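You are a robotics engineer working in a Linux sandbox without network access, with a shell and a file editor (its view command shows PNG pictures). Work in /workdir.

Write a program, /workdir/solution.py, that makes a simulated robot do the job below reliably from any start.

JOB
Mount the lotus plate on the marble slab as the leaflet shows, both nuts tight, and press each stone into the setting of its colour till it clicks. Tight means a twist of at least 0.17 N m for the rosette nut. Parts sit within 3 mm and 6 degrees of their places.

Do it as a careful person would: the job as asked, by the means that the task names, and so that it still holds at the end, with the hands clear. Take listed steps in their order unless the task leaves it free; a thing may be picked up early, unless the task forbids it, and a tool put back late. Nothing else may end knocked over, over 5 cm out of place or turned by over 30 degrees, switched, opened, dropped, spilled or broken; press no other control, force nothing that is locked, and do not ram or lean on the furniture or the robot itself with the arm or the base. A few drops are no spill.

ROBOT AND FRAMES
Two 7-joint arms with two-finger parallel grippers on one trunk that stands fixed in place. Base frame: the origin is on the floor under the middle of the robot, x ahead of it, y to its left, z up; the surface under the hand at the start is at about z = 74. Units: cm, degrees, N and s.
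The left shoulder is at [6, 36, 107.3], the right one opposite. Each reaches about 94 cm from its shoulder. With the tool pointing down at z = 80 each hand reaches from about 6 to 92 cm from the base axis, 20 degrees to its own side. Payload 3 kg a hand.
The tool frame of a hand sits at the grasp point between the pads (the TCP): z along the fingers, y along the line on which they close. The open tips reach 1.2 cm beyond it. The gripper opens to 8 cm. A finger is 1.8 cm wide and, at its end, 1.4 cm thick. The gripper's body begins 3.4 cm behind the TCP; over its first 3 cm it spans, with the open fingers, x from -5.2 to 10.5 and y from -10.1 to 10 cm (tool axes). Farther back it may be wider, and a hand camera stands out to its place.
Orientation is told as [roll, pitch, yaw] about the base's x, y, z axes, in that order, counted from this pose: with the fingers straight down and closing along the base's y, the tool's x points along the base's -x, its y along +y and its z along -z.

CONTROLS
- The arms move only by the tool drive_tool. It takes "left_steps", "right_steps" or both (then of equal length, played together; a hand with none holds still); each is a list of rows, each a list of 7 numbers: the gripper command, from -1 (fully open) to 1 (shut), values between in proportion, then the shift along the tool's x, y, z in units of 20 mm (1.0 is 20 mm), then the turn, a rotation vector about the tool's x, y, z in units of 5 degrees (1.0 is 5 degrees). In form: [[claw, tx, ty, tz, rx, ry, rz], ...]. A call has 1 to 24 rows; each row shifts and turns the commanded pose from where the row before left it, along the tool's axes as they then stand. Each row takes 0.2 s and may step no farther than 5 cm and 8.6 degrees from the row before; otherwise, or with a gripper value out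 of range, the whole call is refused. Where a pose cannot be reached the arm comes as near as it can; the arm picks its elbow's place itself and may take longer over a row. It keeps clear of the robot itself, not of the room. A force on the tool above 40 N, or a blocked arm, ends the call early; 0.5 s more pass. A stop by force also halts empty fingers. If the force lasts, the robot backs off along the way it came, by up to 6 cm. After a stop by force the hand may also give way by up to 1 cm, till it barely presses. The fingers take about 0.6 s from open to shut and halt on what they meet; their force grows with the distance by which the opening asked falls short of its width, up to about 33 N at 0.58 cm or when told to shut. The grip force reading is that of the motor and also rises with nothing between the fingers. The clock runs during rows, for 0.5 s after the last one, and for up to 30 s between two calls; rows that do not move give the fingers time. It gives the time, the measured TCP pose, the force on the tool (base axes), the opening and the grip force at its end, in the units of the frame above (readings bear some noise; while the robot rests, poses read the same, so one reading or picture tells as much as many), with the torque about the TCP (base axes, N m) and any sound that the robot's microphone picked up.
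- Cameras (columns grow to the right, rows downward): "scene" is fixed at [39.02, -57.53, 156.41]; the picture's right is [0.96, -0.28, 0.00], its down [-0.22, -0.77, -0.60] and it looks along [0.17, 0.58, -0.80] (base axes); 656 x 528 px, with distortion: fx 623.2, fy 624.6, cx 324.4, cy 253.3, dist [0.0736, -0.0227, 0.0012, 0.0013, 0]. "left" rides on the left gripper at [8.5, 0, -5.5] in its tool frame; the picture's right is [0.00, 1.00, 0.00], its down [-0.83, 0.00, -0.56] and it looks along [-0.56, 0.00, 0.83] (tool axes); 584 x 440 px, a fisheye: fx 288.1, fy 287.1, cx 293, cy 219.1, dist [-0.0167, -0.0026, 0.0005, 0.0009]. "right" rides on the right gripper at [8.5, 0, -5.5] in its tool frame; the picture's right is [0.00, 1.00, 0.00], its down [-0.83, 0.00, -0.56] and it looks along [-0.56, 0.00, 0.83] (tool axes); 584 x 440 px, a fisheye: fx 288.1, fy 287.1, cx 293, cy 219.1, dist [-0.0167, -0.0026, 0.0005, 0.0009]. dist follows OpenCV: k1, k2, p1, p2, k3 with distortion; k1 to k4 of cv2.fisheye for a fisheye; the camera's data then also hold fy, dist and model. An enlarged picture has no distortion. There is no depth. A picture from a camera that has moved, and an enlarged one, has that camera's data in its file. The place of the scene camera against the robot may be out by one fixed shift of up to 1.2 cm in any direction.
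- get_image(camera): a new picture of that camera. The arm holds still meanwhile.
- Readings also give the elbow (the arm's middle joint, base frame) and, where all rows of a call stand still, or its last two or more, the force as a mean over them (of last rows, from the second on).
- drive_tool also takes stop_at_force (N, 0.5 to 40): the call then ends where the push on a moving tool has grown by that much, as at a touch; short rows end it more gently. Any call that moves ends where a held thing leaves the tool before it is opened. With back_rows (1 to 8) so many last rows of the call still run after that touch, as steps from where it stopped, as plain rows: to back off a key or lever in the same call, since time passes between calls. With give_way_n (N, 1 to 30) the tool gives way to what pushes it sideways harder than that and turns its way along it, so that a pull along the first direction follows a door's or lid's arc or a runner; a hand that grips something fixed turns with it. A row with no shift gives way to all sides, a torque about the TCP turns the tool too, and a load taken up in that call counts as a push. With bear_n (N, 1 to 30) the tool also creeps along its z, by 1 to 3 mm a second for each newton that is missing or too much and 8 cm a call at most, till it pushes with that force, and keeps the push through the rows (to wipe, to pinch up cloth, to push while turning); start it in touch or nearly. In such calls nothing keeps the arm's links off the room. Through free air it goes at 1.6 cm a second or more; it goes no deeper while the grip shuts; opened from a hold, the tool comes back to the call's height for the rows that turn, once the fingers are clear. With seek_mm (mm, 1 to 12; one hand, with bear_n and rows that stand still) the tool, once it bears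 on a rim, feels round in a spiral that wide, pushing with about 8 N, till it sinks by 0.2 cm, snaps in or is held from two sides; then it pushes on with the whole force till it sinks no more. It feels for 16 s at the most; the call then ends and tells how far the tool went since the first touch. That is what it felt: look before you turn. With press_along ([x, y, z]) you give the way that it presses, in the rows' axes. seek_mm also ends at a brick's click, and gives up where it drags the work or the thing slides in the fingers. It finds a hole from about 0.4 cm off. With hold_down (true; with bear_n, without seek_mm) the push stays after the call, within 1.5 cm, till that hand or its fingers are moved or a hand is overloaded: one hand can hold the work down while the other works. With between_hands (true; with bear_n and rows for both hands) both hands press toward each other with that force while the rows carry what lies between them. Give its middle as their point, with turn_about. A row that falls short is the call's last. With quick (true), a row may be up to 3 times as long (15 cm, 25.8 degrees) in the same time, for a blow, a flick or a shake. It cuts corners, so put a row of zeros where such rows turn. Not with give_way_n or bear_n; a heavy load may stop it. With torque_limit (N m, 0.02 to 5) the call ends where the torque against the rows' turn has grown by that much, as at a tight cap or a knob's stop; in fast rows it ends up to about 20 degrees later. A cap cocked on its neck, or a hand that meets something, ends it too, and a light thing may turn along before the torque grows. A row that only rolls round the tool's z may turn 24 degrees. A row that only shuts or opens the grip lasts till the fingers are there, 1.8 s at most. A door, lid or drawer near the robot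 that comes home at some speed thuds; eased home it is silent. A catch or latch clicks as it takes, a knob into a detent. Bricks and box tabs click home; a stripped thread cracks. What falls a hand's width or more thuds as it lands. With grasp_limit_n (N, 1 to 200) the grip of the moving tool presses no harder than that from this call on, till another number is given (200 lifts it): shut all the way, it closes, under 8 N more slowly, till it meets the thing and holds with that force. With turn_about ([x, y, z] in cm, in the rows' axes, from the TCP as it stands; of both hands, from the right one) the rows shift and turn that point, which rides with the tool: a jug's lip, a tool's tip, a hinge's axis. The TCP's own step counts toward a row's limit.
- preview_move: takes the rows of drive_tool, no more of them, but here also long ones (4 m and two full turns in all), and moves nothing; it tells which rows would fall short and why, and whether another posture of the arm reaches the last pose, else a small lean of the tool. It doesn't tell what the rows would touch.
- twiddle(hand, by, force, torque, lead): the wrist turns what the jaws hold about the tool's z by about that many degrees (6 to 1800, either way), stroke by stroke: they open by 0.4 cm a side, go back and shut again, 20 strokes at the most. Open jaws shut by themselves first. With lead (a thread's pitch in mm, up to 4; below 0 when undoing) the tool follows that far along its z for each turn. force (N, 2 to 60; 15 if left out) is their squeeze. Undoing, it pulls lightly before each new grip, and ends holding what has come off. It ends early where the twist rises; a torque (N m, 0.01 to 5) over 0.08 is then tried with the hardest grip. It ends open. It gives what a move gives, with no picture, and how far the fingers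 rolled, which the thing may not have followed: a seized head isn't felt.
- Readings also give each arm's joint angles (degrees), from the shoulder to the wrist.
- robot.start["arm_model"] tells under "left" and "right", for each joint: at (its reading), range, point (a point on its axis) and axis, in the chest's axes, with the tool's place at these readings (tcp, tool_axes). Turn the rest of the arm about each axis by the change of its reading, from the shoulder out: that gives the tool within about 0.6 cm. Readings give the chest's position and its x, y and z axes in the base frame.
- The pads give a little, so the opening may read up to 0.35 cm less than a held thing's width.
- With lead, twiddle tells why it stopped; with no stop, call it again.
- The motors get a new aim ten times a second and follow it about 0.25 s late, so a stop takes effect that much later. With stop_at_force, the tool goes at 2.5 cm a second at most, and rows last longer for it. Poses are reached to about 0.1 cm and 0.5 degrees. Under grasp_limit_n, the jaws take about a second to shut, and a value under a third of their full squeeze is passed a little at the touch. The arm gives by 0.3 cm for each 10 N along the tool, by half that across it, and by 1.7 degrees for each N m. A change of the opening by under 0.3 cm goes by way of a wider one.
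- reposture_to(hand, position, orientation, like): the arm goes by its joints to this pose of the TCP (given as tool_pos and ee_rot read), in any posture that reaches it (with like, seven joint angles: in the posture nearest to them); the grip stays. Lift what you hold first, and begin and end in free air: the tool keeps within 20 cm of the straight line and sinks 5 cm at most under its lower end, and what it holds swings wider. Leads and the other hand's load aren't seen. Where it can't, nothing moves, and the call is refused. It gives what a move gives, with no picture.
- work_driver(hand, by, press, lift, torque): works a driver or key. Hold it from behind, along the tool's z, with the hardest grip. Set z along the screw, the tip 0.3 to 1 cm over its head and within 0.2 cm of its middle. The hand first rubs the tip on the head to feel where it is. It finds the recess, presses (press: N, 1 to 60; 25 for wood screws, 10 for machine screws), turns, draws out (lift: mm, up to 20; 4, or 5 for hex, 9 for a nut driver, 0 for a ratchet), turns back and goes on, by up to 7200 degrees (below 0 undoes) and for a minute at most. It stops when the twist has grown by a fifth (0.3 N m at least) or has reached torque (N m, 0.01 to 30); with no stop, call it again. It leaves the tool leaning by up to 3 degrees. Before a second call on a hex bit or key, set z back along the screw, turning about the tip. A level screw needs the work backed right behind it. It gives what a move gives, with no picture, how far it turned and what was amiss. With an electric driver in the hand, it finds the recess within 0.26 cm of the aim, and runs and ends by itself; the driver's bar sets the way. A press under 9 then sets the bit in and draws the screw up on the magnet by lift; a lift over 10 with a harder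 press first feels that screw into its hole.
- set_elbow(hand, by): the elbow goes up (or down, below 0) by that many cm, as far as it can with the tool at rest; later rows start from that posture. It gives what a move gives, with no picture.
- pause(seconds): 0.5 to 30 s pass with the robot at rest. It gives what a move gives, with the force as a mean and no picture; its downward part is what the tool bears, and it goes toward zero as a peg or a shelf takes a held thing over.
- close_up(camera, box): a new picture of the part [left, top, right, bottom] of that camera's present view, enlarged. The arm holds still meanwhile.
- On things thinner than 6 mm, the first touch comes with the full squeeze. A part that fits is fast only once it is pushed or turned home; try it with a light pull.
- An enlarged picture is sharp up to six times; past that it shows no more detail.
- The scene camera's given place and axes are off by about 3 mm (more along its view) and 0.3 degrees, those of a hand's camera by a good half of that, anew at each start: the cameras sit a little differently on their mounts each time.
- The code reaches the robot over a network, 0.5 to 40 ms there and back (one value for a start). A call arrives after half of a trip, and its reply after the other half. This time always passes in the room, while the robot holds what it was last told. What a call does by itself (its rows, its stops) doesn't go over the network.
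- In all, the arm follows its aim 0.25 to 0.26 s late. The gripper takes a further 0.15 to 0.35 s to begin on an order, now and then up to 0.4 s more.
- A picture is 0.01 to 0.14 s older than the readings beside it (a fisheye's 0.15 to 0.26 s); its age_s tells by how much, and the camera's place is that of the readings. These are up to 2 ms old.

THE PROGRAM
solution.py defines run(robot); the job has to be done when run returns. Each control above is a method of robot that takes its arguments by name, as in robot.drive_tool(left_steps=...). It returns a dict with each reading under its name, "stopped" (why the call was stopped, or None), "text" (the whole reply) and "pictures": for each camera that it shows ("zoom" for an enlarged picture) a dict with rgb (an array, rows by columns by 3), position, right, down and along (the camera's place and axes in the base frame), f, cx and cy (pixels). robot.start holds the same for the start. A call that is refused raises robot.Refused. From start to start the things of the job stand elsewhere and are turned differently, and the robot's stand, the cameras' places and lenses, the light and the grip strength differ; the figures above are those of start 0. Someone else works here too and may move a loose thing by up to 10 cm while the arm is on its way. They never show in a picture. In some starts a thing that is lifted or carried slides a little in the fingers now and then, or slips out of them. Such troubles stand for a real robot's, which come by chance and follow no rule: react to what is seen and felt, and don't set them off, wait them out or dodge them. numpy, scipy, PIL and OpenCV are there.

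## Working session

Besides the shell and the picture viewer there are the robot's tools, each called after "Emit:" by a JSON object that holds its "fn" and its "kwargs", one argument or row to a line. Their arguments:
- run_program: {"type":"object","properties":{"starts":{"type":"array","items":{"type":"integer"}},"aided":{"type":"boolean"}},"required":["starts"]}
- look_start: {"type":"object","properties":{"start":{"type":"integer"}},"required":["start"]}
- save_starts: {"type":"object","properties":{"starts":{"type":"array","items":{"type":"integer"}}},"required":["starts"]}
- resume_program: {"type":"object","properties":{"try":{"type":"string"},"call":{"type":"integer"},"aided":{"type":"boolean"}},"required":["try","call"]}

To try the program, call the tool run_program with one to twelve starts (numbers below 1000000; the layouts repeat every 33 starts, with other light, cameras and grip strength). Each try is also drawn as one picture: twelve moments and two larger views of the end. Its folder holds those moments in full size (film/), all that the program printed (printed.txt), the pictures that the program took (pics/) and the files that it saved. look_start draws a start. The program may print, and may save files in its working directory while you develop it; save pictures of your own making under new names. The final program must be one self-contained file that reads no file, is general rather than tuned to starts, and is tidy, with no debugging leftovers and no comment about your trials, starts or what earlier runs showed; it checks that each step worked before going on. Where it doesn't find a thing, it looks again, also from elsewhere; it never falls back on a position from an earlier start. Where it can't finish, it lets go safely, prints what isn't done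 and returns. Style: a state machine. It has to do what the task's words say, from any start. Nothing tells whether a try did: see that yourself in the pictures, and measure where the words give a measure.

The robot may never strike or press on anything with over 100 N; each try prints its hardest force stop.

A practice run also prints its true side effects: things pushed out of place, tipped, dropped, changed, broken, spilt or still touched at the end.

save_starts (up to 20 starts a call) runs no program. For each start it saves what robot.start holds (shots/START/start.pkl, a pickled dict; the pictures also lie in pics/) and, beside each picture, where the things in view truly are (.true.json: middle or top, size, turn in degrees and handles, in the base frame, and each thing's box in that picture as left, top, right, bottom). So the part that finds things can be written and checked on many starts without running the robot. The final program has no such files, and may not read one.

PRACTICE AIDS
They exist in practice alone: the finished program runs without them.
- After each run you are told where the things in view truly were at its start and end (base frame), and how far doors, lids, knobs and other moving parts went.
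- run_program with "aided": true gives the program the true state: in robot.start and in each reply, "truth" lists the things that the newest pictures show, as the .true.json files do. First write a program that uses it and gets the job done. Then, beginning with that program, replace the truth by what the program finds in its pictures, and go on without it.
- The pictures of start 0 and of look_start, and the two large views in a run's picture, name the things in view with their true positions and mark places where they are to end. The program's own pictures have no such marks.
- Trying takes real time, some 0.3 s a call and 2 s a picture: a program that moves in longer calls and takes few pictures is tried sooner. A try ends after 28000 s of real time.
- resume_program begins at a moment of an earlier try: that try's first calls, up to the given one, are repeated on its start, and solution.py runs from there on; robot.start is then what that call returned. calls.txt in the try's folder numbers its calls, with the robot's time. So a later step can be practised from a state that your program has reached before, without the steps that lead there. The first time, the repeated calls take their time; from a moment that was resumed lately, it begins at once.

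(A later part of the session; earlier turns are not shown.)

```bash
        yaw, pitch = grid(range(0, 360, 20), (0, -15, 15, 30)).T
        top = self.world.seat(name) @ Pose([0, 0, SHAPES[name].height / 2])
        tools = top @ Pose(R=hand_turn(yaw, pitch)) @ Pose(np.c_[-0.7 * np.sign(pitch), 0 * pitch, -TIP + 0 * pitch])
        costs = arm.costs(tools, 0.0, skip=[name]) + arm.effort(tools)
        for k in np.argsort(costs)[:min(np.isfinite(costs).sum(), 6)]:
            if arm.go(tools[k].shifted(2.5 * up), then=[tools[k]]):
                arm.settle(tools[k].shifted(1.5 * up), 0.1)
                arm.sounds = []
                arm.slide(tools[k].shifted(-0.7 * up), 0.2, stop_at_force=12)
                DEBUG('fingertip', name, tools[k].local(arm.pose.p), arm.sounds)
                arm.rise(3.0)
                break
        return self.confirm_stone

    def stone_height(self, name, pictures):
        """How far a stone stands above its seat; None if it is not in its setting."""
        seat = self.world.seat(name)
        views = views_of(pictures, seat.p)
        pose, score = climb(lambda pose: likeness(name, pose, views)[0], seat, FREE_STEPS[2:3])
        DEBUG('seat', name, seat.local(pose.p)[2].round(2), round(score / (np.pi * SHAPES[name].radius ** 2), 1))
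        return seat.local(pose.p)[2] if score > 0.3 * np.pi * SHAPES[name].radius ** 2 else None

    def confirm_stone(self):
        name = self.todo[0]
        seat = self.world.seat(name)
        picture = self.look(seat.p, 15, 3, from_slant(25), arms=[self.arm])
        height = self.stone_height(name, [picture])
        if height is None:
            self.world.filled.remove(name)
            self.last_place = seat.p
            raise Setback(f"the {name} stone is not in its setting")
        if height > 0.25 and not self.arm.sounds:
            raise Setback(f"the {name} stone has not clicked")
        return self.advance

    # ------------------------------------------------------------------------------------------ states: trouble and the end

    def recover(self):
        """Gets the hand clear after a setback and decides where to take the work up again."""
        arm, world = self.arm, self.world
        if self.grip and not arm.holds(self.grip.width):
            self.last_place, self.grip, arm.load = arm.pose.p, None, ()
            if self.part is None:
                world.plate = None
        if not self.grip and arm.opening == 0:
            arm.set_opening(arm.gap + RELEASE)
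        if arm.room(arm.pose.flat())[0] < 1.5:
            arm.rise(3.0)
        if self.setbacks > PATIENCE:
            return self.give_up
        if world.leaflet is None or world.slab is None or (world.plate is None and not self.grip):
            return self.survey
        if world.slab_lost or not self.calibrated:
            return self.survey if self.setbacks % 2 == 0 and not self.grip else self.find_slab_again
        if self.grip:
            return self.set_down if self.part and self.setbacks % 2 == 0 else self.destination
        return self.push_home if self.todo and self.todo[0] in world.filled else self.choose

    def find_slab_again(self):
        pictures = [self.look(self.world.slab.p, 38, 23, from_slant(0), (14.0,))]
        slab = find_slab(pictures, self.world.leaflet)
        if slab is not None and np.linalg.norm((slab.p - self.world.slab.p)[:2]) > 0.5:
            self.move_slab(fit_edges(SLAB_EDGES, slab, pictures, 0.9, (0, 0, 10, 1, 1, 0))[0])
        return self.measure_slab

    def give_up(self):
        """Leaves the present step undone; what the hand holds is first lowered till it rests, and let go."""
        if self.grip:
            arm = self.arm
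            arm.slide(arm.pose.shifted((TABLE_Z - arm.pose.p[2]) * UP), 0.5, stop_at_force=3)
            self.let_go(self.grip.width + 1.0)
        if not self.mounted or not self.todo:
            return self.finish
        self.undone.append(self.todo[0])
        return self.advance

    def check(self):
        """A last look at the finished plaque."""
        world = self.world
        pictures = self.look_twice(world.plate.p, 22, 11)
        missing = [name for name in world.filled if presence(name, world.seat(name), pictures) < 0.5]
        DEBUG('check', [round(presence(name, world.seat(name), pictures), 1) for name in world.filled])
        self.checks += 1
        if missing and self.checks < 3:
            world.filled, self.todo = [name for name in world.filled if name not in missing], missing
            return self.choose
        self.undone += missing
        return self.finish

    def finish(self):
        for arm in self.arms.values():
            arm.park()


def DEBUG(*a):
    print('   ', *[np.round(x, 2) if isinstance(x, (np.ndarray, float)) else x for x in a])


def run(robot):
    Job(robot).run()
E
python3 - <<'E'
p='src/40_world.py'; s=open(p).read()
s=s.replace("    filled: list = field(default_factory=list)      # the settings that hold their stone\n","    filled: list = field(default_factory=list)      # the settings that hold their stone\n    slab_lost: bool = False                         # whether the slab must be found again\n")
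s=s.replace("LEAFLET_HALF_WIDTH = 22.5\n",'LEAFLET_HALF_WIDTH = 22.5\nPLATE_PIECES = ("plate", *SETTINGS)\n')
open(p,'w').write(s)
p='src/60_plan.py'; s=open(p).read()
s=s.replace("def delivery_costs(arm, seats, holds):","def delivery_costs(arm, seats, holds, skip=()):").replace("holds.widths.max() + RELEASE)","holds.widths.max() + RELEASE, skip=skip)")
open(p,'w').write(s)
p='src/50_arm.py'; s=open(p).read()
s=s.replace('''    def picture(self''','''    def park(self):
        """Goes to the resting pose, by the joints if no straight way leads there."""
        if np.linalg.norm(self.pose.p - self.rest.p) > 3 and not self.go(self.rest):
            self.slide(self.pose.shifted([-4.0, 0, max(92 - self.pose.p[2], 0)]))
            self.reply = self.robot.reposture_to(hand=self.side, position=self.rest.p.tolist(), orientation=[0, 0, 0],
                                                 like=list(self.robot.start[f"{self.side}_joint angles"]))

    def picture(self''')
open(p,'w').write(s)
E
cat > log.py <<'E'


import time as _t
np.set_printoptions(suppress=True, linewidth=200)
def _wrap(name):
    f = getattr(Job, name)
    @functools.wraps(f)
    def g(self):
        a = self.arm; t = _t.process_time()
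        print(f"> {name} {self.todo[:1]} {a.side[0]} t={a.reply['time']:.0f} cpu={t:.0f}")
        r = f(self)
        if name in ('plan_pick', 'locate_plate') and r == self.pick and self.grips:
            g = self.grips[0]; p = self.part
            print('    plan', p and (p.kind, p.pose.p.round(2).tolist(), round(p.pose.tilt)), self.destination.__name__, g.arm.side, round(g.cost, 1), angles_of(g.arm.side, g.tool)[0].round(), g.hold.p.round(2), round(g.opening - g.width, 2))
        if name == 'survey':
            print('    parts', [(p.kind, *p.pose.p[:2].round().tolist(), round(p.pose.tilt)) for p in self.world.parts])
        if name == 'measure_slab':
            print('    slab', self.world.slab.p.round(2), round(self.world.slab.yaw, 2), round(self.world.slab.tilt, 1), [a.mount.round(2) for a in self.arms.values()])
        return r
    setattr(Job, name, g)
for _n in 'survey measure_slab locate_plate locate_part search plan_pick pick set_down mount_plate start_nut run_down tighten press_stone push_home confirm_stone recover find_slab_again give_up check finish'.split():
    _wrap(_n)
E
../mk.sh log; python3 -c "
import sys; sys.path.insert(0,'/workdir'); import solution"; python3 -m pyflakes ../solution.py 2>&1 | head
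```

```text
python3.13: No module named pyflakes
```

Emit:
{"fn": "run_program", "kwargs": {
  "starts": [12],
  "aided": true
}}

```text
start 12: the program ran to its end; ended at 2169 s after 2350 calls; force stops 0; side effects: none; picture: runs/016_start12/film.png
truly, at the start (base frame, cm): marble slab middle [66.0, 0.0, 77.0], turned -90.0 degrees; lotus plate middle [70.5, 22.8, 76.0], turned 0.0 degrees; rosette nut middle [52.8, 7.3, 76.1], turned -42.0 degrees; rosette nut middle [47.0, 5.7, 74.9], turned 109.0 degrees; white stone middle [82.0, -3.3, 76.0], turned 15.0 degrees; purple stone middle [78.3, -8.1, 76.0], turned 22.0 degrees; orange stone middle [55.3, -19.9, 76.0], turned -133.0 degrees; teal stone middle [74.9, -21.4, 76.0], turned -138.0 degrees; pink stone middle [81.4, 0.1, 76.0], turned -56.0 degrees; green stone middle [80.0, -14.4, 76.0], turned 153.0 degrees; black stone middle [77.0, -27.3, 76.0], turned 20.0 degrees; red stone middle [47.8, -7.0, 75.4], turned 92.0 degrees; blue stone middle [64.4, -15.1, 76.0], turned 96.0 degrees; yellow stone middle [81.3, -24.0, 76.0], turned 97.0 degrees; grey work board middle [67.0, 0.0, 74.6], turned -90.0 degrees; blue work t-shirt middle [64.9, 44.1, 79.0]
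truly, at the end (base frame, cm): marble slab middle [66.2, 0.1, 77.0], turned -90.0 degrees; lotus plate middle [67.9, 0.0, 78.2], turned -90.0 degrees; rosette nut middle [66.2, -8.7, 78.7], turned 134.0 degrees; rosette nut middle [66.2, 8.9, 78.7], turned 132.0 degrees; white stone middle [61.7, 0.0, 78.7], turned 15.0 degrees; purple stone middle [32.2, -14.4, 74.8], turned 23.0 degrees; orange stone middle [53.4, 7.3, 76.0], turned 81.0 degrees; teal stone middle [73.5, -3.2, 78.2], turned -168.0 degrees; pink stone middle [69.2, 3.1, 78.7], turned -125.0 degrees; green stone middle [68.6, -0.3, 78.8], turned 152.0 degrees; black stone middle [66.1, 4.4, 78.7], turned 21.0 degrees; red stone middle [66.1, 0.0, 79.2], turned 93.0 degrees; blue stone middle [67.9, -4.1, 78.9], turned 103.0 degrees; yellow stone middle [66.6, -6.5, 78.6], turned -178.0 degrees; blue work t-shirt middle [64.9, 44.1, 79.0]; folded blue t-shirt middle [69.6, -48.6, 76.9], turned -89.0 degrees
old blue [-0.99 -0.05  1.04] 11.78 4.5 3.7
> press_stone ['blue'] r t=2069 cpu=226
    hold blue [ 1.03 -0.1  -1.03] -11.94 7.3 5.2
> press_stone ['blue'] r t=2074 cpu=227
    hold blue [-1.1  -0.08  1.1 ] 11.92 4.3 3.2
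> press_stone ['blue'] r t=2078 cpu=227
    hold blue [ 1.1  -0.09 -1.09] -11.91 7.6 5.4
> press_stone ['blue'] r t=2082 cpu=228
    hold blue [-1.03 -0.05  1.  ] 11.28 4.4 2.9
> press_stone ['blue'] r t=2087 cpu=228
    hold blue [ 1.04 -0.08 -1.  ] -11.21 7.4 5.0
> press_stone ['blue'] r t=2091 cpu=228
    hold blue [-1.03 -0.04  1.01] 11.79 4.4 2.9
> press_stone ['blue'] r t=2096 cpu=229
    hold blue [ 1.03 -0.11 -1.01] -11.83 7.3 4.9
> press_stone ['blue'] r t=2100 cpu=229
    hold blue [-1.07 -0.03  1.05] 12.08 4.4 2.8
> press_stone ['blue'] r t=2104 cpu=230
    hold blue [ 1.09 -0.08 -1.09] -12.02 7.5 5.4
> press_stone ['blue'] r t=2109 cpu=230
    hold blue [-1.1  -0.06  1.09] 11.63 4.4 3.1
> press_stone ['blue'] r t=2113 cpu=231
    hold blue [ 1.11 -0.07 -1.04] -11.62 7.5 4.7
> press_stone ['blue'] r t=2118 cpu=231
    hold blue [-1.06 -0.02  0.99] 11.19 4.4 2.2
> press_stone ['blue'] r t=2122 cpu=232
    hold blue [ 0.04 -0.01  0.02] 0.75 5.8 5.3
    plate [-0.04 -0.01  0.  ]
    push blue [0.04 0.2  0.27] [ 0.1  0.2 -1. ] []
    seek blue [0.07 0.27 0.48] [-3.  -1.9  8.7] [] None
> push_home ['blue'] r t=2152 cpu=232
    fingertip blue [-0.03 -0.02  0.77] []
> confirm_stone ['blue'] r t=2160 cpu=232
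    seat blue -0.99 1.8
> check [] r t=2164 cpu=233
check: there is no free view of the place
> recover [] r t=2164 cpu=233
> check [] r t=2164 cpu=233
check: there is no free view of the place
> recover [] r t=2164 cpu=233
> check [] r t=2164 cpu=233
check: there is no free view of the place
> recover [] r t=2164 cpu=233
> check [] r t=2164 cpu=233
check: there is no free view of the place
> recover [] r t=2164 cpu=233
> check [] r t=2164 cpu=233
check: there is no free view of the place
> recover [] r t=2164 cpu=234
> check [] r t=2164 cpu=234
check: there is no free view of the place
> recover [] r t=2164 cpu=234
> check [] r t=2164 cpu=234
check: there is no free view of the place
> recover [] r t=2164 cpu=234
> check [] r t=2164 cpu=234
check: there is no free view of the place
> recover [] r t=2164 cpu=234
> check [] r t=2164 cpu=234
check: there is no free view of the place
> recover [] r t=2164 cpu=234
> give_up [] r t=2164 cpu=234
> finish [] r t=2164 cpu=234
The plate is mounted, both nuts are tight and all stones are set.
```

```bash
cd /workdir; ls; cat mk.sh; wc -l dev/src/*; ls runs/016_start12 | head -30; wc runs/016_start12/printed.txt
```

```text
dev
mk.sh
pics
runs
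shots
solution.py
start0
view
#!/bin/bash
# mk.sh [extra dev files]: concatenates the sources
cd /workdir; cat dev/src/*.py > solution.py; for f in "$@"; do cat dev/$f.py >> solution.py; done
   38 dev/src/00_head.py
  118 dev/src/05_geom.py
   50 dev/src/10_pic.py
  125 dev/src/20_find.py
   88 dev/src/25_edges.py
   25 dev/src/27_colours.py
   60 dev/src/28_evidence.py
  187 dev/src/30_shape.py
  103 dev/src/40_world.py
  250 dev/src/50_arm.py
  116 dev/src/60_plan.py
  676 dev/src/70_job.py
 1836 total
calls.txt
film
film.png
pics
printed.txt
solution.py
  877  6710 40326 runs/016_start12/printed.txt
```

```bash
cd /workdir; cat dev/src/00_head.py dev/src/05_geom.py dev/src/10_pic.py
```

```text
"""Mount the lotus plate on the marble slab, tighten both nuts and set the ten stones.

The hand cameras find everything; a model of the work place keeps the hands clear of it;
the class Job at the end is the state machine. Lengths are in cm, angles in degrees.
"""
import functools
import itertools
from dataclasses import dataclass, field

import cv2
import numpy as np
from scipy import ndimage
from scipy.optimize import least_squares, minimize
from scipy.spatial.transform import Rotation

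UP = np.array([0.0, 0.0, 1.0])
TABLE_Z = 74.0
BOARD_SIZE = np.array([32.0, 64.0, 1.2])
BOARD_Z = TABLE_Z + BOARD_SIZE[2]
LEAFLET_LEAN = 20.0

# The slab's frame lies in the middle of its top; the label is on the side of -y.
SLAB_SIZE = np.array([22.5, 20.0, 2.2])
LABEL_Y, LABEL_SIZE = -8.35, (7.0, 1.2)
STUD_X, STUD_RADIUS, STUD_HEIGHT = 8.8, 0.3, 1.5

# The plate's frame lies under the middle of its boss; mounted, it is the slab's frame.
EAR_END, EAR_HALF_WIDTH, SHEET, DISC_RADIUS = 10.4, 1.4, 0.3, 6.2
SETTING_FLOOR = 0.4
RING = ("yellow", "blue", "green", "pink", "black", "orange", "white", "purple")
SETTINGS = {name: 4.4 * np.array([np.cos(k * np.pi / 4), np.sin(k * np.pi / 4)]) for k, name in enumerate(RING)}
SETTINGS.update(red=np.array([0.0, 0.0]), teal=np.array([0.0, 7.6]))
STONE_ORDER = ("red", "teal", "black", "white", "yellow", "green", "pink", "orange", "purple", "blue")


class Setback(Exception):
    """A step did not go as planned; the state machine looks again and retries."""


# ---------------------------------------------------------------------------------------------- geometry

def unit(v):
    return v / np.maximum(np.linalg.norm(v, axis=-1, keepdims=True), 1e-9)


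def wrap(angle):
    return (angle + 180.0) % 360.0 - 180.0


def angle_between(a, b):
    return np.degrees(np.arccos(np.clip((unit(a) * unit(b)).sum(-1), -1, 1)))


def turn(yaw, pitch=0.0, roll=0.0):
    """Rotation matrices; the angles may be arrays."""
    angles = np.stack(np.broadcast_arrays(roll, pitch, yaw), -1).astype(float)
    return Rotation.from_euler("xyz", angles.reshape(-1, 3), degrees=True).as_matrix().reshape(angles.shape + (3,))


def swing(a, b):
    """The shortest rotation that takes direction a to direction b."""
    axis = np.cross(a, b)
    if np.linalg.norm(axis) < 1e-6:
        axis = np.cross(a, [0.6, 0.8, 0.0])
    return Rotation.from_rotvec(unit(axis) * angle_between(a, b), degrees=True).as_matrix()


FINGERS_DOWN = np.diag([-1.0, 1.0, -1.0])


def hand_turn(yaw, pitch=0.0, roll=0.0):
    """The tool's axes; a positive pitch raises the camera's side of the hand."""
    return turn(yaw, pitch, roll) @ FINGERS_DOWN


class Pose:
    """A place and a set of axes, or a stack of them."""

    def __init__(self, p=(0, 0, 0), R=np.eye(3)):
        p, R = np.array(p, float), np.array(R, float)
        stack = np.broadcast_shapes(p.shape[:-1], R.shape[:-2])
        self.p, self.R = (np.broadcast_to(p, stack + (3,)), np.broadcast_to(R, stack + (3, 3))) if stack else (p, R)

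    def __matmul__(self, other):
        return Pose(self.p + (self.R @ other.p[..., None])[..., 0], self.R @ other.R)

    def __getitem__(self, index):
        return Pose(self.p[index], self.R[index])

    def __call__(self, points):
        """Points of this frame, told in the outer frame."""
        points = np.asarray(points, float)
        return points @ self.R.swapaxes(-1, -2) + (self.p[:, None] if self.p.ndim > points.ndim - 1 > 0 else self.p)

    def local(self, points):
        return (np.asarray(points, float) - self.p) @ self.R

    def inverse(self):
        back = self.R.swapaxes(-1, -2)
        return Pose(-(back @ self.p[..., None])[..., 0], back)

    def flat(self):
        """A stack of one dimension."""
        return Pose(self.p.reshape(-1, 3), self.R.reshape(-1, 3, 3))

    def shifted(self, shift):
        return Pose(self.p + shift, self.R)

    def nudged(self, step):
        """Moved by a shift and a rotation vector along its own axes."""
        step = np.array(step, float)
        return self @ Pose(step[..., :3], Rotation.from_rotvec(step[..., 3:], degrees=True).as_matrix())

    @property
    def axis(self):
        return self.R[..., 2]

    @property
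    def tilt(self):
        return angle_between(self.axis, UP)

    @property
    def yaw(self):
        return np.degrees(np.arctan2(-self.R[..., 0, 1], self.R[..., 1, 1]))


def grid(*ranges):
    """All combinations of the values, one row each."""
    return np.array(list(itertools.product(*ranges)), float)


@dataclass
class Solid:
    """A box by its half sizes, or a cylinder about z by its radius and half height."""
    pose: Pose
    half: tuple
    owner: object = None

    def distance(self, points):
        q = np.abs(self.pose.local(points))
        if len(self.half) == 2:
            q = np.stack([np.hypot(q[..., 0], q[..., 1]), q[..., 2]], -1)
        q = q - self.half
        return np.linalg.norm(np.maximum(q, 0), axis=-1) + np.minimum(q.max(-1), 0)

    def outline(self):
        """Points whose hull is the solid."""
        if len(self.half) == 3:
            return self.pose(grid(*[(-half, half) for half in self.half]))
        return self.pose([[*xy, z] for xy in circle((0, 0), self.half[0], 16)[0] for z in (-self.half[1], self.half[1])])


def post(frame, xy, radius, height, owner=None):
    """A cylinder that stands on the x-y plane of a frame."""
    return Solid(frame @ Pose([xy[0], xy[1], height / 2]), (radius, height / 2), owner)


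# ---------------------------------------------------------------------------------------------- pictures

def camera_pose(data):
    return Pose(data["position"], np.column_stack([data["right"], data["down"], data["along"]]))


class Picture:
    """An enlarged picture. All of a camera's pictures share its `mount` (error of place) and `grey` (the board's colour)."""

    def __init__(self, data, mount, grey, fingers=()):
        self.rgb = np.asarray(data["rgb"])
        self.told = camera_pose(data)
        self.focal = np.array([data["f"], data.get("fy", data["f"])])
        self.centre = np.array([data["cx"], data["cy"]])
        self.mount, self.grey, self.fingers = mount, grey, fingers

    @property
    def camera(self):
        return self.told.nudged(self.mount)

    def pixels(self, points, camera=None):
        q = (camera or self.camera).local(points)
        return self.centre + self.focal * q[..., :2] / np.maximum(q[..., 2:], 0.1)

    def shows(self, pixels, border=2):
        return ((pixels > border) & (pixels < np.array(self.rgb.shape[1::-1]) - 1 - border)).all(-1)

    def sample(self, image, pixels):
        pixels = pixels.astype(np.float32)
        return cv2.remap(image, pixels[..., 0], pixels[..., 1], cv2.INTER_LINEAR, borderMode=cv2.BORDER_REPLICATE)

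    def spot(self, level, pixel=None):
        """The point at that height which is seen at the pixel, or else in the middle of the picture."""
        pixel = np.array(self.rgb.shape[1::-1]) / 2 if pixel is None else pixel
        ray = self.camera.R @ np.r_[(pixel - self.centre) / self.focal, 1]
        return self.camera.p + ray * (level - self.camera.p[2]) / ray[2]

    def covered(self, hulls):
        """The pixels that show any of these convex hulls of points."""
        mask, camera = np.zeros(self.rgb.shape[:2], np.uint8), self.camera
        for points in hulls:
            if camera.local(points)[:, 2].min() > 0.5:
                cv2.fillConvexPoly(mask, cv2.convexHull(np.round(self.pixels(points, camera)).astype(np.int32)), 1)
        return mask > 0

    def balanced(self, blur):
        """The picture, smoothed, in units of the board's colour."""
        return cv2.GaussianBlur(np.float32(self.rgb / self.grey), (0, 0), blur)
```

```bash
cd /workdir; cat dev/src/70_job.py | sed -n 1,345p
```

```text
# ---------------------------------------------------------------------------------------------- the state machine

SURVEY = (("left", 56, 18), ("left", 82, 18), ("left", 82, -6), ("right", 56, -6), ("right", 56, -30), ("right", 82, -30))
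PATIENCE = 8            # setbacks after which a step of the leaflet is given up
THREAD_TURNS = 2400     # degrees from the stud's tip to the plate
TIGHT, WELL_TIGHT = 0.17, 0.25


def from_slant(degrees):
    """A cost for viewpoints: the line of sight should be so far from the vertical."""
    return lambda sight, tools: np.abs(angle_between(sight, UP) - degrees) / 10


class Job:
    """Each state is a method that does one step, checks it and returns the next state, or raises a Setback."""

    def __init__(self, robot):
        self.robot, self.world = robot, World()
        self.arms = {side: Arm(robot, side, self.world) for side in SHOULDER}
        self.arm = self.arms["left"]
        self.todo, self.undone = ["plate", "nut", "nut", *STONE_ORDER], []
        self.setbacks = self.searches = self.restagings = self.checks = 0
        self.calibrated = self.mounted = False
        self.part = None            # the loose part being dealt with; None for the plate
        self.grips, self.shunned = [], []
        self.grip = None            # the grip in force, while the hand carries something
        self.destination = None     # the state that delivers it
        self.last_place = None      # where a missing part was last seen
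        self.stud = None

    def run(self):
        state = self.survey
        while state is not None:
            try:
                state = state()
            except (Setback, self.robot.Refused) as trouble:
                print(f"{state.__name__}: {trouble}")
                self.setbacks += 1
                state = self.recover if state not in (self.recover, self.finish) or self.setbacks < 2 * PATIENCE else None
        left_over = self.undone + self.todo
        print("Not done: " + ", ".join(left_over) if left_over else "The plate is mounted, both nuts are tight and all stones are set.")

    # ------------------------------------------------------------------------------------------ looking

    def use(self, arm):
        """Makes this the working arm and parks the other one."""
        for other in self.arms.values():
            if other is not arm:
                other.park()
        self.arm = arm

    def look(self, target, distance, radius, cost, off_axis=(10.0, 34.0), arms=None):
        """A picture of the target from the cheapest free viewpoint."""
        options = []
        for arm in [self.arm] if self.grip else arms or self.arms.values():
            tools, sight = arm.viewpoints(target, distance, off_axis)
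            if len(sight):
                costs = cost(sight, tools) + arm.effort(tools) + arm.awkwardness(tools) + (arm is not self.arm)
                options += [(costs[k], arm, tools[k]) for k in np.argsort(costs)[:6]]
        for _, arm, tool in sorted(options, key=lambda option: option[0]):
            self.use(arm)
            if arm.go(tool):
                if not self.grip:
                    arm.set_opening(8.0)
                return arm.picture(target, radius)
        raise Setback("there is no free view of the place")

    def look_twice(self, target, distance, radius, arms=None):
        """One picture from above and one from aside."""
        first = self.look(target, distance, radius, from_slant(0), arms=arms)
        earlier = first.camera.p - target

        def cost(sight, tools):
            return from_slant(42)(sight, tools) + np.maximum(35 - angle_between(sight, earlier), 0) / 5

        return [first, self.look(target, distance, radius, cost, arms=[self.arm])]

    def overview(self, attempt):
        """Pictures of the whole work place, from other sides at each attempt."""
        def cost(sight, tools):
            wanted = turn(130 * attempt, 25 * min(attempt, 1))[:, 2]
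            return angle_between(sight, wanted) / 4 + 3 * np.abs(np.sin(np.radians(2 * tools.yaw)))

        return [self.look(np.array([x, y, BOARD_Z]), 34, 18.3, cost, (19.0,), [self.arms[side]]) for side, x, y in SURVEY]

    def note_parts(self, pictures):
        known = self.world.parts
        known += [part for part in find_parts(pictures, self.world)
                  if all(np.linalg.norm(part.pose.p - other.pose.p) > 1.2 for other in known)]

    def examine(self, place):
        """Measures the parts at this place from close by; returns them."""
        nearer = min(self.arms.values(), key=lambda arm: np.linalg.norm(SHOULDER[arm.side] - place) - 8 * (arm is self.arm))
        found = find_parts(self.look_twice(place, 17, 4, [nearer]), self.world, place)
        for part in found:
            part.examined = np.linalg.norm((part.pose.p - place)[:2]) < 2.2
        kept = [old for old in self.world.parts if np.linalg.norm((old.pose.p - place)[:2]) > 2.0
                and all(np.linalg.norm(old.pose.p - new.pose.p) > 1.2 for new in found if new.examined)]
        self.world.parts = kept + [new for new in found if all(np.linalg.norm(old.pose.p - new.pose.p) > 1.2 for old in kept)]
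        return [part for part in found if part.examined]

    def slab_views(self, arm):
        """Four pictures of the slab with the hand turned and tilted differently in each."""
        pictures, taken = [], []
        for pitch, off_axis in ((20, 22.0), (-12, 30.0), (45, 14.0), (0, 22.0)):
            def cost(sight, tools):
                alike = sum(np.maximum(90 - angle_between(tools.R[..., 1], R[:, 1]), 0) for R in taken)
                return np.abs(angles_of(arm.side, tools)[0][:, 1] - pitch) / 10 + alike / 15

            pictures.append(self.look(self.world.slab.p, 25, 13, cost, (off_axis,), [arm]))
            taken.append(arm.pose.R)
        return pictures

    def measure_plate(self):
        """Measures the plate where it was last seen; tells whether it is still there."""
        world = self.world
        pictures = self.look_twice(world.plate.p, 22, 10.5)
        pose, share = fit_resting(plate_edges(world.filled), world.plate, pictures, 0.5, [world.board, world.slab])
        if share > 0.4:
            world.plate = pose
        return share > 0.4

    def recheck_plate(self):
        """Corrects the mounted plate's place by a picture from where the hand is; tells whether it is still there."""
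        world = self.world
        picture = self.arm.picture((world.plate.p + self.arm.pose([0, 0, 4.0])) / 2, 8)
        pose, share = fit_edges(plate_edges(world.filled), world.plate, [picture], 0.3, (20, 20, 1e3, 1e3, 1e3, 10))
        if share > 0.3:
            world.plate = pose
        return share > 0.3

    # ------------------------------------------------------------------------------------------ states: finding things

    def survey(self):
        world = self.world
        pictures = self.overview(self.searches)
        self.searches += 1
        if world.leaflet is None:
            board = find_board(pictures)
            if board is None:
                raise Setback("the work board was not found")
            for arm in self.arms.values():
                arm.grey[:] = board_colour([picture for picture in pictures if picture.grey is arm.grey], board)
            world.board = fit_edges(BOARD_EDGES, board, pictures, 0.5, LEVEL)[0]
            world.leaflet = find_leaflet(pictures, world.board)
            if world.leaflet is None:
                raise Setback("the leaflet was not found")
        slab = find_slab(pictures, world.leaflet)
        if slab is None:
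            raise Setback("the slab was not found")
        self.move_slab(fit_edges(SLAB_EDGES, slab, pictures, 0.9, (0, 0, 10, 1, 1, 0))[0])
        if not self.mounted and not (self.grip and self.part is None):
            world.plate = find_plate(pictures, BOARD_Z, world.leaflet) or find_plate(pictures, world.slab.p[2], world.leaflet)
        self.note_parts(pictures)
        return self.measure_slab

    def move_slab(self, pose):
        if self.mounted:
            self.world.plate = pose @ self.world.slab.inverse() @ self.world.plate
        self.world.slab = pose

    def measure_slab(self):
        """The slab's exact pose; the first time it also shows how each camera sits on its hand."""
        level, poses = [Pose([0, 0, BOARD_Z + SLAB_SIZE[2]])], []
        for arm in [self.arm] if self.calibrated else [self.arms["right"], self.arms["left"]]:
            pose, share = fit_resting(SLAB_EDGES, self.world.slab, self.slab_views(arm), 0.5, level, not self.calibrated)
            if share < 0.45:
                self.world.slab_lost = True
                raise Setback("the slab is not where it was")
            poses.append(pose)
        self.move_slab(Pose(np.mean([pose.p for pose in poses], 0), Rotation.from_matrix([pose.R for pose in poses]).mean().as_matrix()))
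        self.calibrated, self.world.slab_lost = True, False
        return self.destination if self.grip else self.choose

    def choose(self):
        if not self.todo:
            return self.check
        if self.stud is not None:
            return self.run_down
        return self.locate_plate if self.todo[0] == "plate" else self.locate_part

    def advance(self):
        """Ticks off the present step of the leaflet."""
        self.todo.pop(0)
        self.setbacks = self.searches = self.restagings = 0
        self.shunned, self.last_place, self.stud = [], None, None
        return self.choose

    def locate_plate(self):
        world = self.world
        self.part = None
        if world.plate is not None and not self.measure_plate():
            pictures = [self.look(world.plate.p, 34, 20, from_slant(0), (19.0,))]
            world.plate = find_plate(pictures, float(world.floor(world.plate.p)), world.leaflet)
            if world.plate is not None and not self.measure_plate():
                world.plate = None
        if world.plate is None:
            raise Setback("the plate was not found")
        off = world.slab.inverse() @ world.plate
        if np.hypot(*off.p[:2]) < 0.25 and abs(off.p[2]) < 0.2 and abs(off.yaw) < 2 and off.tilt < 2:
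            self.mounted = True
            return self.advance
        world.parts = [part for part in world.parts if min(solid.distance(part.pose.p) for solid in plate_solids(world.plate)) > 0.7]
        holds = ways_to_hold(BOSS)
        holds = holds[(holds.fingertips(BOSS) > 0.92) & (holds.poses.tilt > 150) & (np.abs(holds.poses.p[:, 0]) < 0.45)]
        holds = Holds((holds.poses[:, None] @ SPINS[None]).flat(), *np.repeat([holds.widths, holds.costs], len(SPINS.p), axis=1))
        seat = (world.slab @ BOSS_MIDDLE).flat()
        self.grips = plan_grips(self.arms.values(), (world.plate @ BOSS_MIDDLE).flat(), holds, ["red"], self.shunned,
                                lambda arm, some: delivery_costs(arm, seat, some, PLATE_PIECES)[1][:, 0], spare=0.55)
        self.destination = self.mount_plate
        return self.pick

    def locate_part(self):
        """Examines the likeliest candidate for the part that is needed next."""
        kind, parts = self.todo[0], self.world.parts
        kinds = [part.kind for part in parts]
        suspects = sorted((part for part in parts if part.kind == kind), key=lambda part: (not part.examined, -part.lead))
        if not suspects and self.last_place is None:
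            suspects = sorted((part for part in parts if not part.examined and (
                self.searches > 1 or part.pose.tilt > 50 or kinds.count(part.kind) > self.todo.count(part.kind))), key=lambda part: -part.clarity)
        if not suspects:
            return self.search
        suspect = suspects[0]
        found = [part for part in self.examine(suspect.pose.p) if part.kind == kind]
        if not found:
            if suspect.kind == kind and (suspect.examined or suspect.clarity > 1.4):
                self.last_place = suspect.pose.p
            return self.locate_part
        self.part = max(found, key=lambda part: part.clarity)
        return self.plan_pick

    def search(self):
        """Looks for a missing part: first round its last place, then everywhere."""
        if self.last_place is not None:
            place, self.last_place = self.last_place * [1, 1, 0] + BOARD_Z * UP, None
            self.note_parts(self.look_twice(place, 28, 15))
            return self.locate_part
        if self.searches > 3:
            self.setbacks = PATIENCE
            raise Setback(f"the {self.todo[0]} was not found")
        self.note_parts(self.overview(self.searches))
        self.searches += 1
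        return self.locate_part

    # ------------------------------------------------------------------------------------------ states: picking up and setting down

    def seats(self):
        """The poses at which the part that is needed next may be delivered."""
        if self.todo[0] != "nut":
            return self.world.seat(self.todo[0]) @ SPINS
        seats = [self.world.nut_seat(stud, 0.9) @ SPINS for stud in STUDS if stud not in self.world.nuts]
        return Pose(np.vstack([seat.p for seat in seats]), np.vstack([seat.R for seat in seats]))

    def fit_for_seat(self, holds):
        """Which of these holds leave the lower end of the part free to enter its seat."""
        kind = self.todo[0]
        tips = holds.fingertips(SHAPES[kind])
        if kind == "nut":
            return (tips > 0.15) & (holds.poses.tilt > 174) & (np.abs(holds.poses.p[:, 0]) < 0.35)
        return (tips > mouth(kind)[1] - SETTING_FLOOR + 0.1) & (holds.poses.tilt > 125)

    def plan_restaging(self, part, skewed=False):
        holds = ways_to_hold(part.shape)
        holds = Holds(holds.poses, holds.widths, holds.costs + set_down_costs(part.shape, holds.poses).min(1))
        body = Pose(part.pose.p, turn(np.degrees(np.arctan2(part.pose.axis[1], part.pose.axis[0])), part.pose.tilt))
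        return plan_grips(self.arms.values(), body @ (SKEWED_SPINS if skewed else SPINS), holds, [part], self.shunned,
                          spare=0.75 if skewed else 0.45)

    def plan_pick(self):
        """Straight to the seat if that can be; else the part, or one that is in the way, is first stood on a free spot."""
        part = self.part
        self.grips, self.destination = [], self.start_nut if part.kind == "nut" else self.press_stone
        if part.pose.tilt < 2:
            holds, seats = ways_to_hold(part.shape), self.seats()
            self.grips = plan_grips(self.arms.values(), part.pose @ SPINS, holds[self.fit_for_seat(holds)], [part], self.shunned,
                                    lambda arm, some: delivery_costs(arm, seats, some)[1].min(1))
        if not self.grips or (self.grips[0].cost > 7 and not self.restagings):
            self.grips, self.destination = self.plan_restaging(part) or self.plan_restaging(part, skewed=True), self.set_down
        if not self.grips:
            near = [other for other in self.world.parts if other is not part and np.linalg.norm(other.pose.p - part.pose.p) < 6]
            for other in sorted(near, key=lambda other: np.linalg.norm(other.pose.p - part.pose.p)):
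                if not other.examined:
                    self.examine(other.pose.p)
                    other.examined = True
                    return self.locate_part
                self.part, self.grips = other, self.plan_restaging(other)
                if self.grips:
                    break
        return self.pick

    def pick(self):
        world, part = self.world, self.part
        for grip in self.grips:
            arm, tool = grip.arm, grip.tool
            self.use(arm)
            arm.set_opening(grip.opening)
            if arm.go(tool.shifted(3.5 * arm.upward(tool)), then=[tool]):
                break
            self.shunned.append(tool)
        else:
            raise Setback("no way was found to grip it")
        if part is None:
            there = fit_edges(plate_edges(), world.plate, [arm.picture(world.plate.p, 7)], 0.15, 100)[1] > 0.3
        else:
            there = presence(part.kind, part.pose, [arm.picture(part.pose.p, 3)]) > 0.5
        if not there:
            raise Setback("it is no longer where it was")
        self.shunned.append(tool)
        arm.settle(tool.shifted(1.8 * arm.upward(tool)), 0.1)
        if arm.slide(tool, 0.4, stop_at_force=4):
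            raise Setback("the fingers met something on their way down")
        arm.settle(tool, 0.07)
        body = arm.pose.inverse() @ tool @ grip.hold
        if not arm.shut(grip.width):
            raise Setback(f"the fingers closed to {arm.gap:.1f} cm instead of {grip.width:.1f}")
        self.shunned.pop()
        grip.hold = Pose(body.p * [1, 0, 1], grip.hold.R)
        self.grip = grip
        if part is None:
            arm.load = np.vstack([(grip.hold @ BOSS_MIDDLE.inverse())(solid.outline()) for solid in plate_solids(Pose())[:3]])
            world.plate = None
        else:
            arm.load = grip.hold(part.shape.hull)
            world.parts.remove(part)
        if arm.rise(3.0) or not arm.holds(grip.width):
            raise Setback("it slipped as it was lifted")
        return self.destination

    def bring(self, tools, costs, lift):
        """Carries the load to `lift` over the cheapest of these poses that can be reached; returns its index or None."""
        costs = costs + 0.5 * self.arm.effort(tools)
        for k in np.argsort(costs)[:min(np.isfinite(costs).sum(), 10)]:
            if self.arm.go(tools[k].shifted(lift), then=[tools[k]]):
                if not self.arm.holds(self.grip.width):
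                    raise Setback("it slipped out on the way")
                return k
        return None

    def present_hold(self):
        return Holds(self.grip.hold.flat(), np.array([self.grip.width]), np.zeros(1))

    def measure_hold(self):
        """Measures how the part sits between the fingers; tells whether that is much as it was taken to be."""
```

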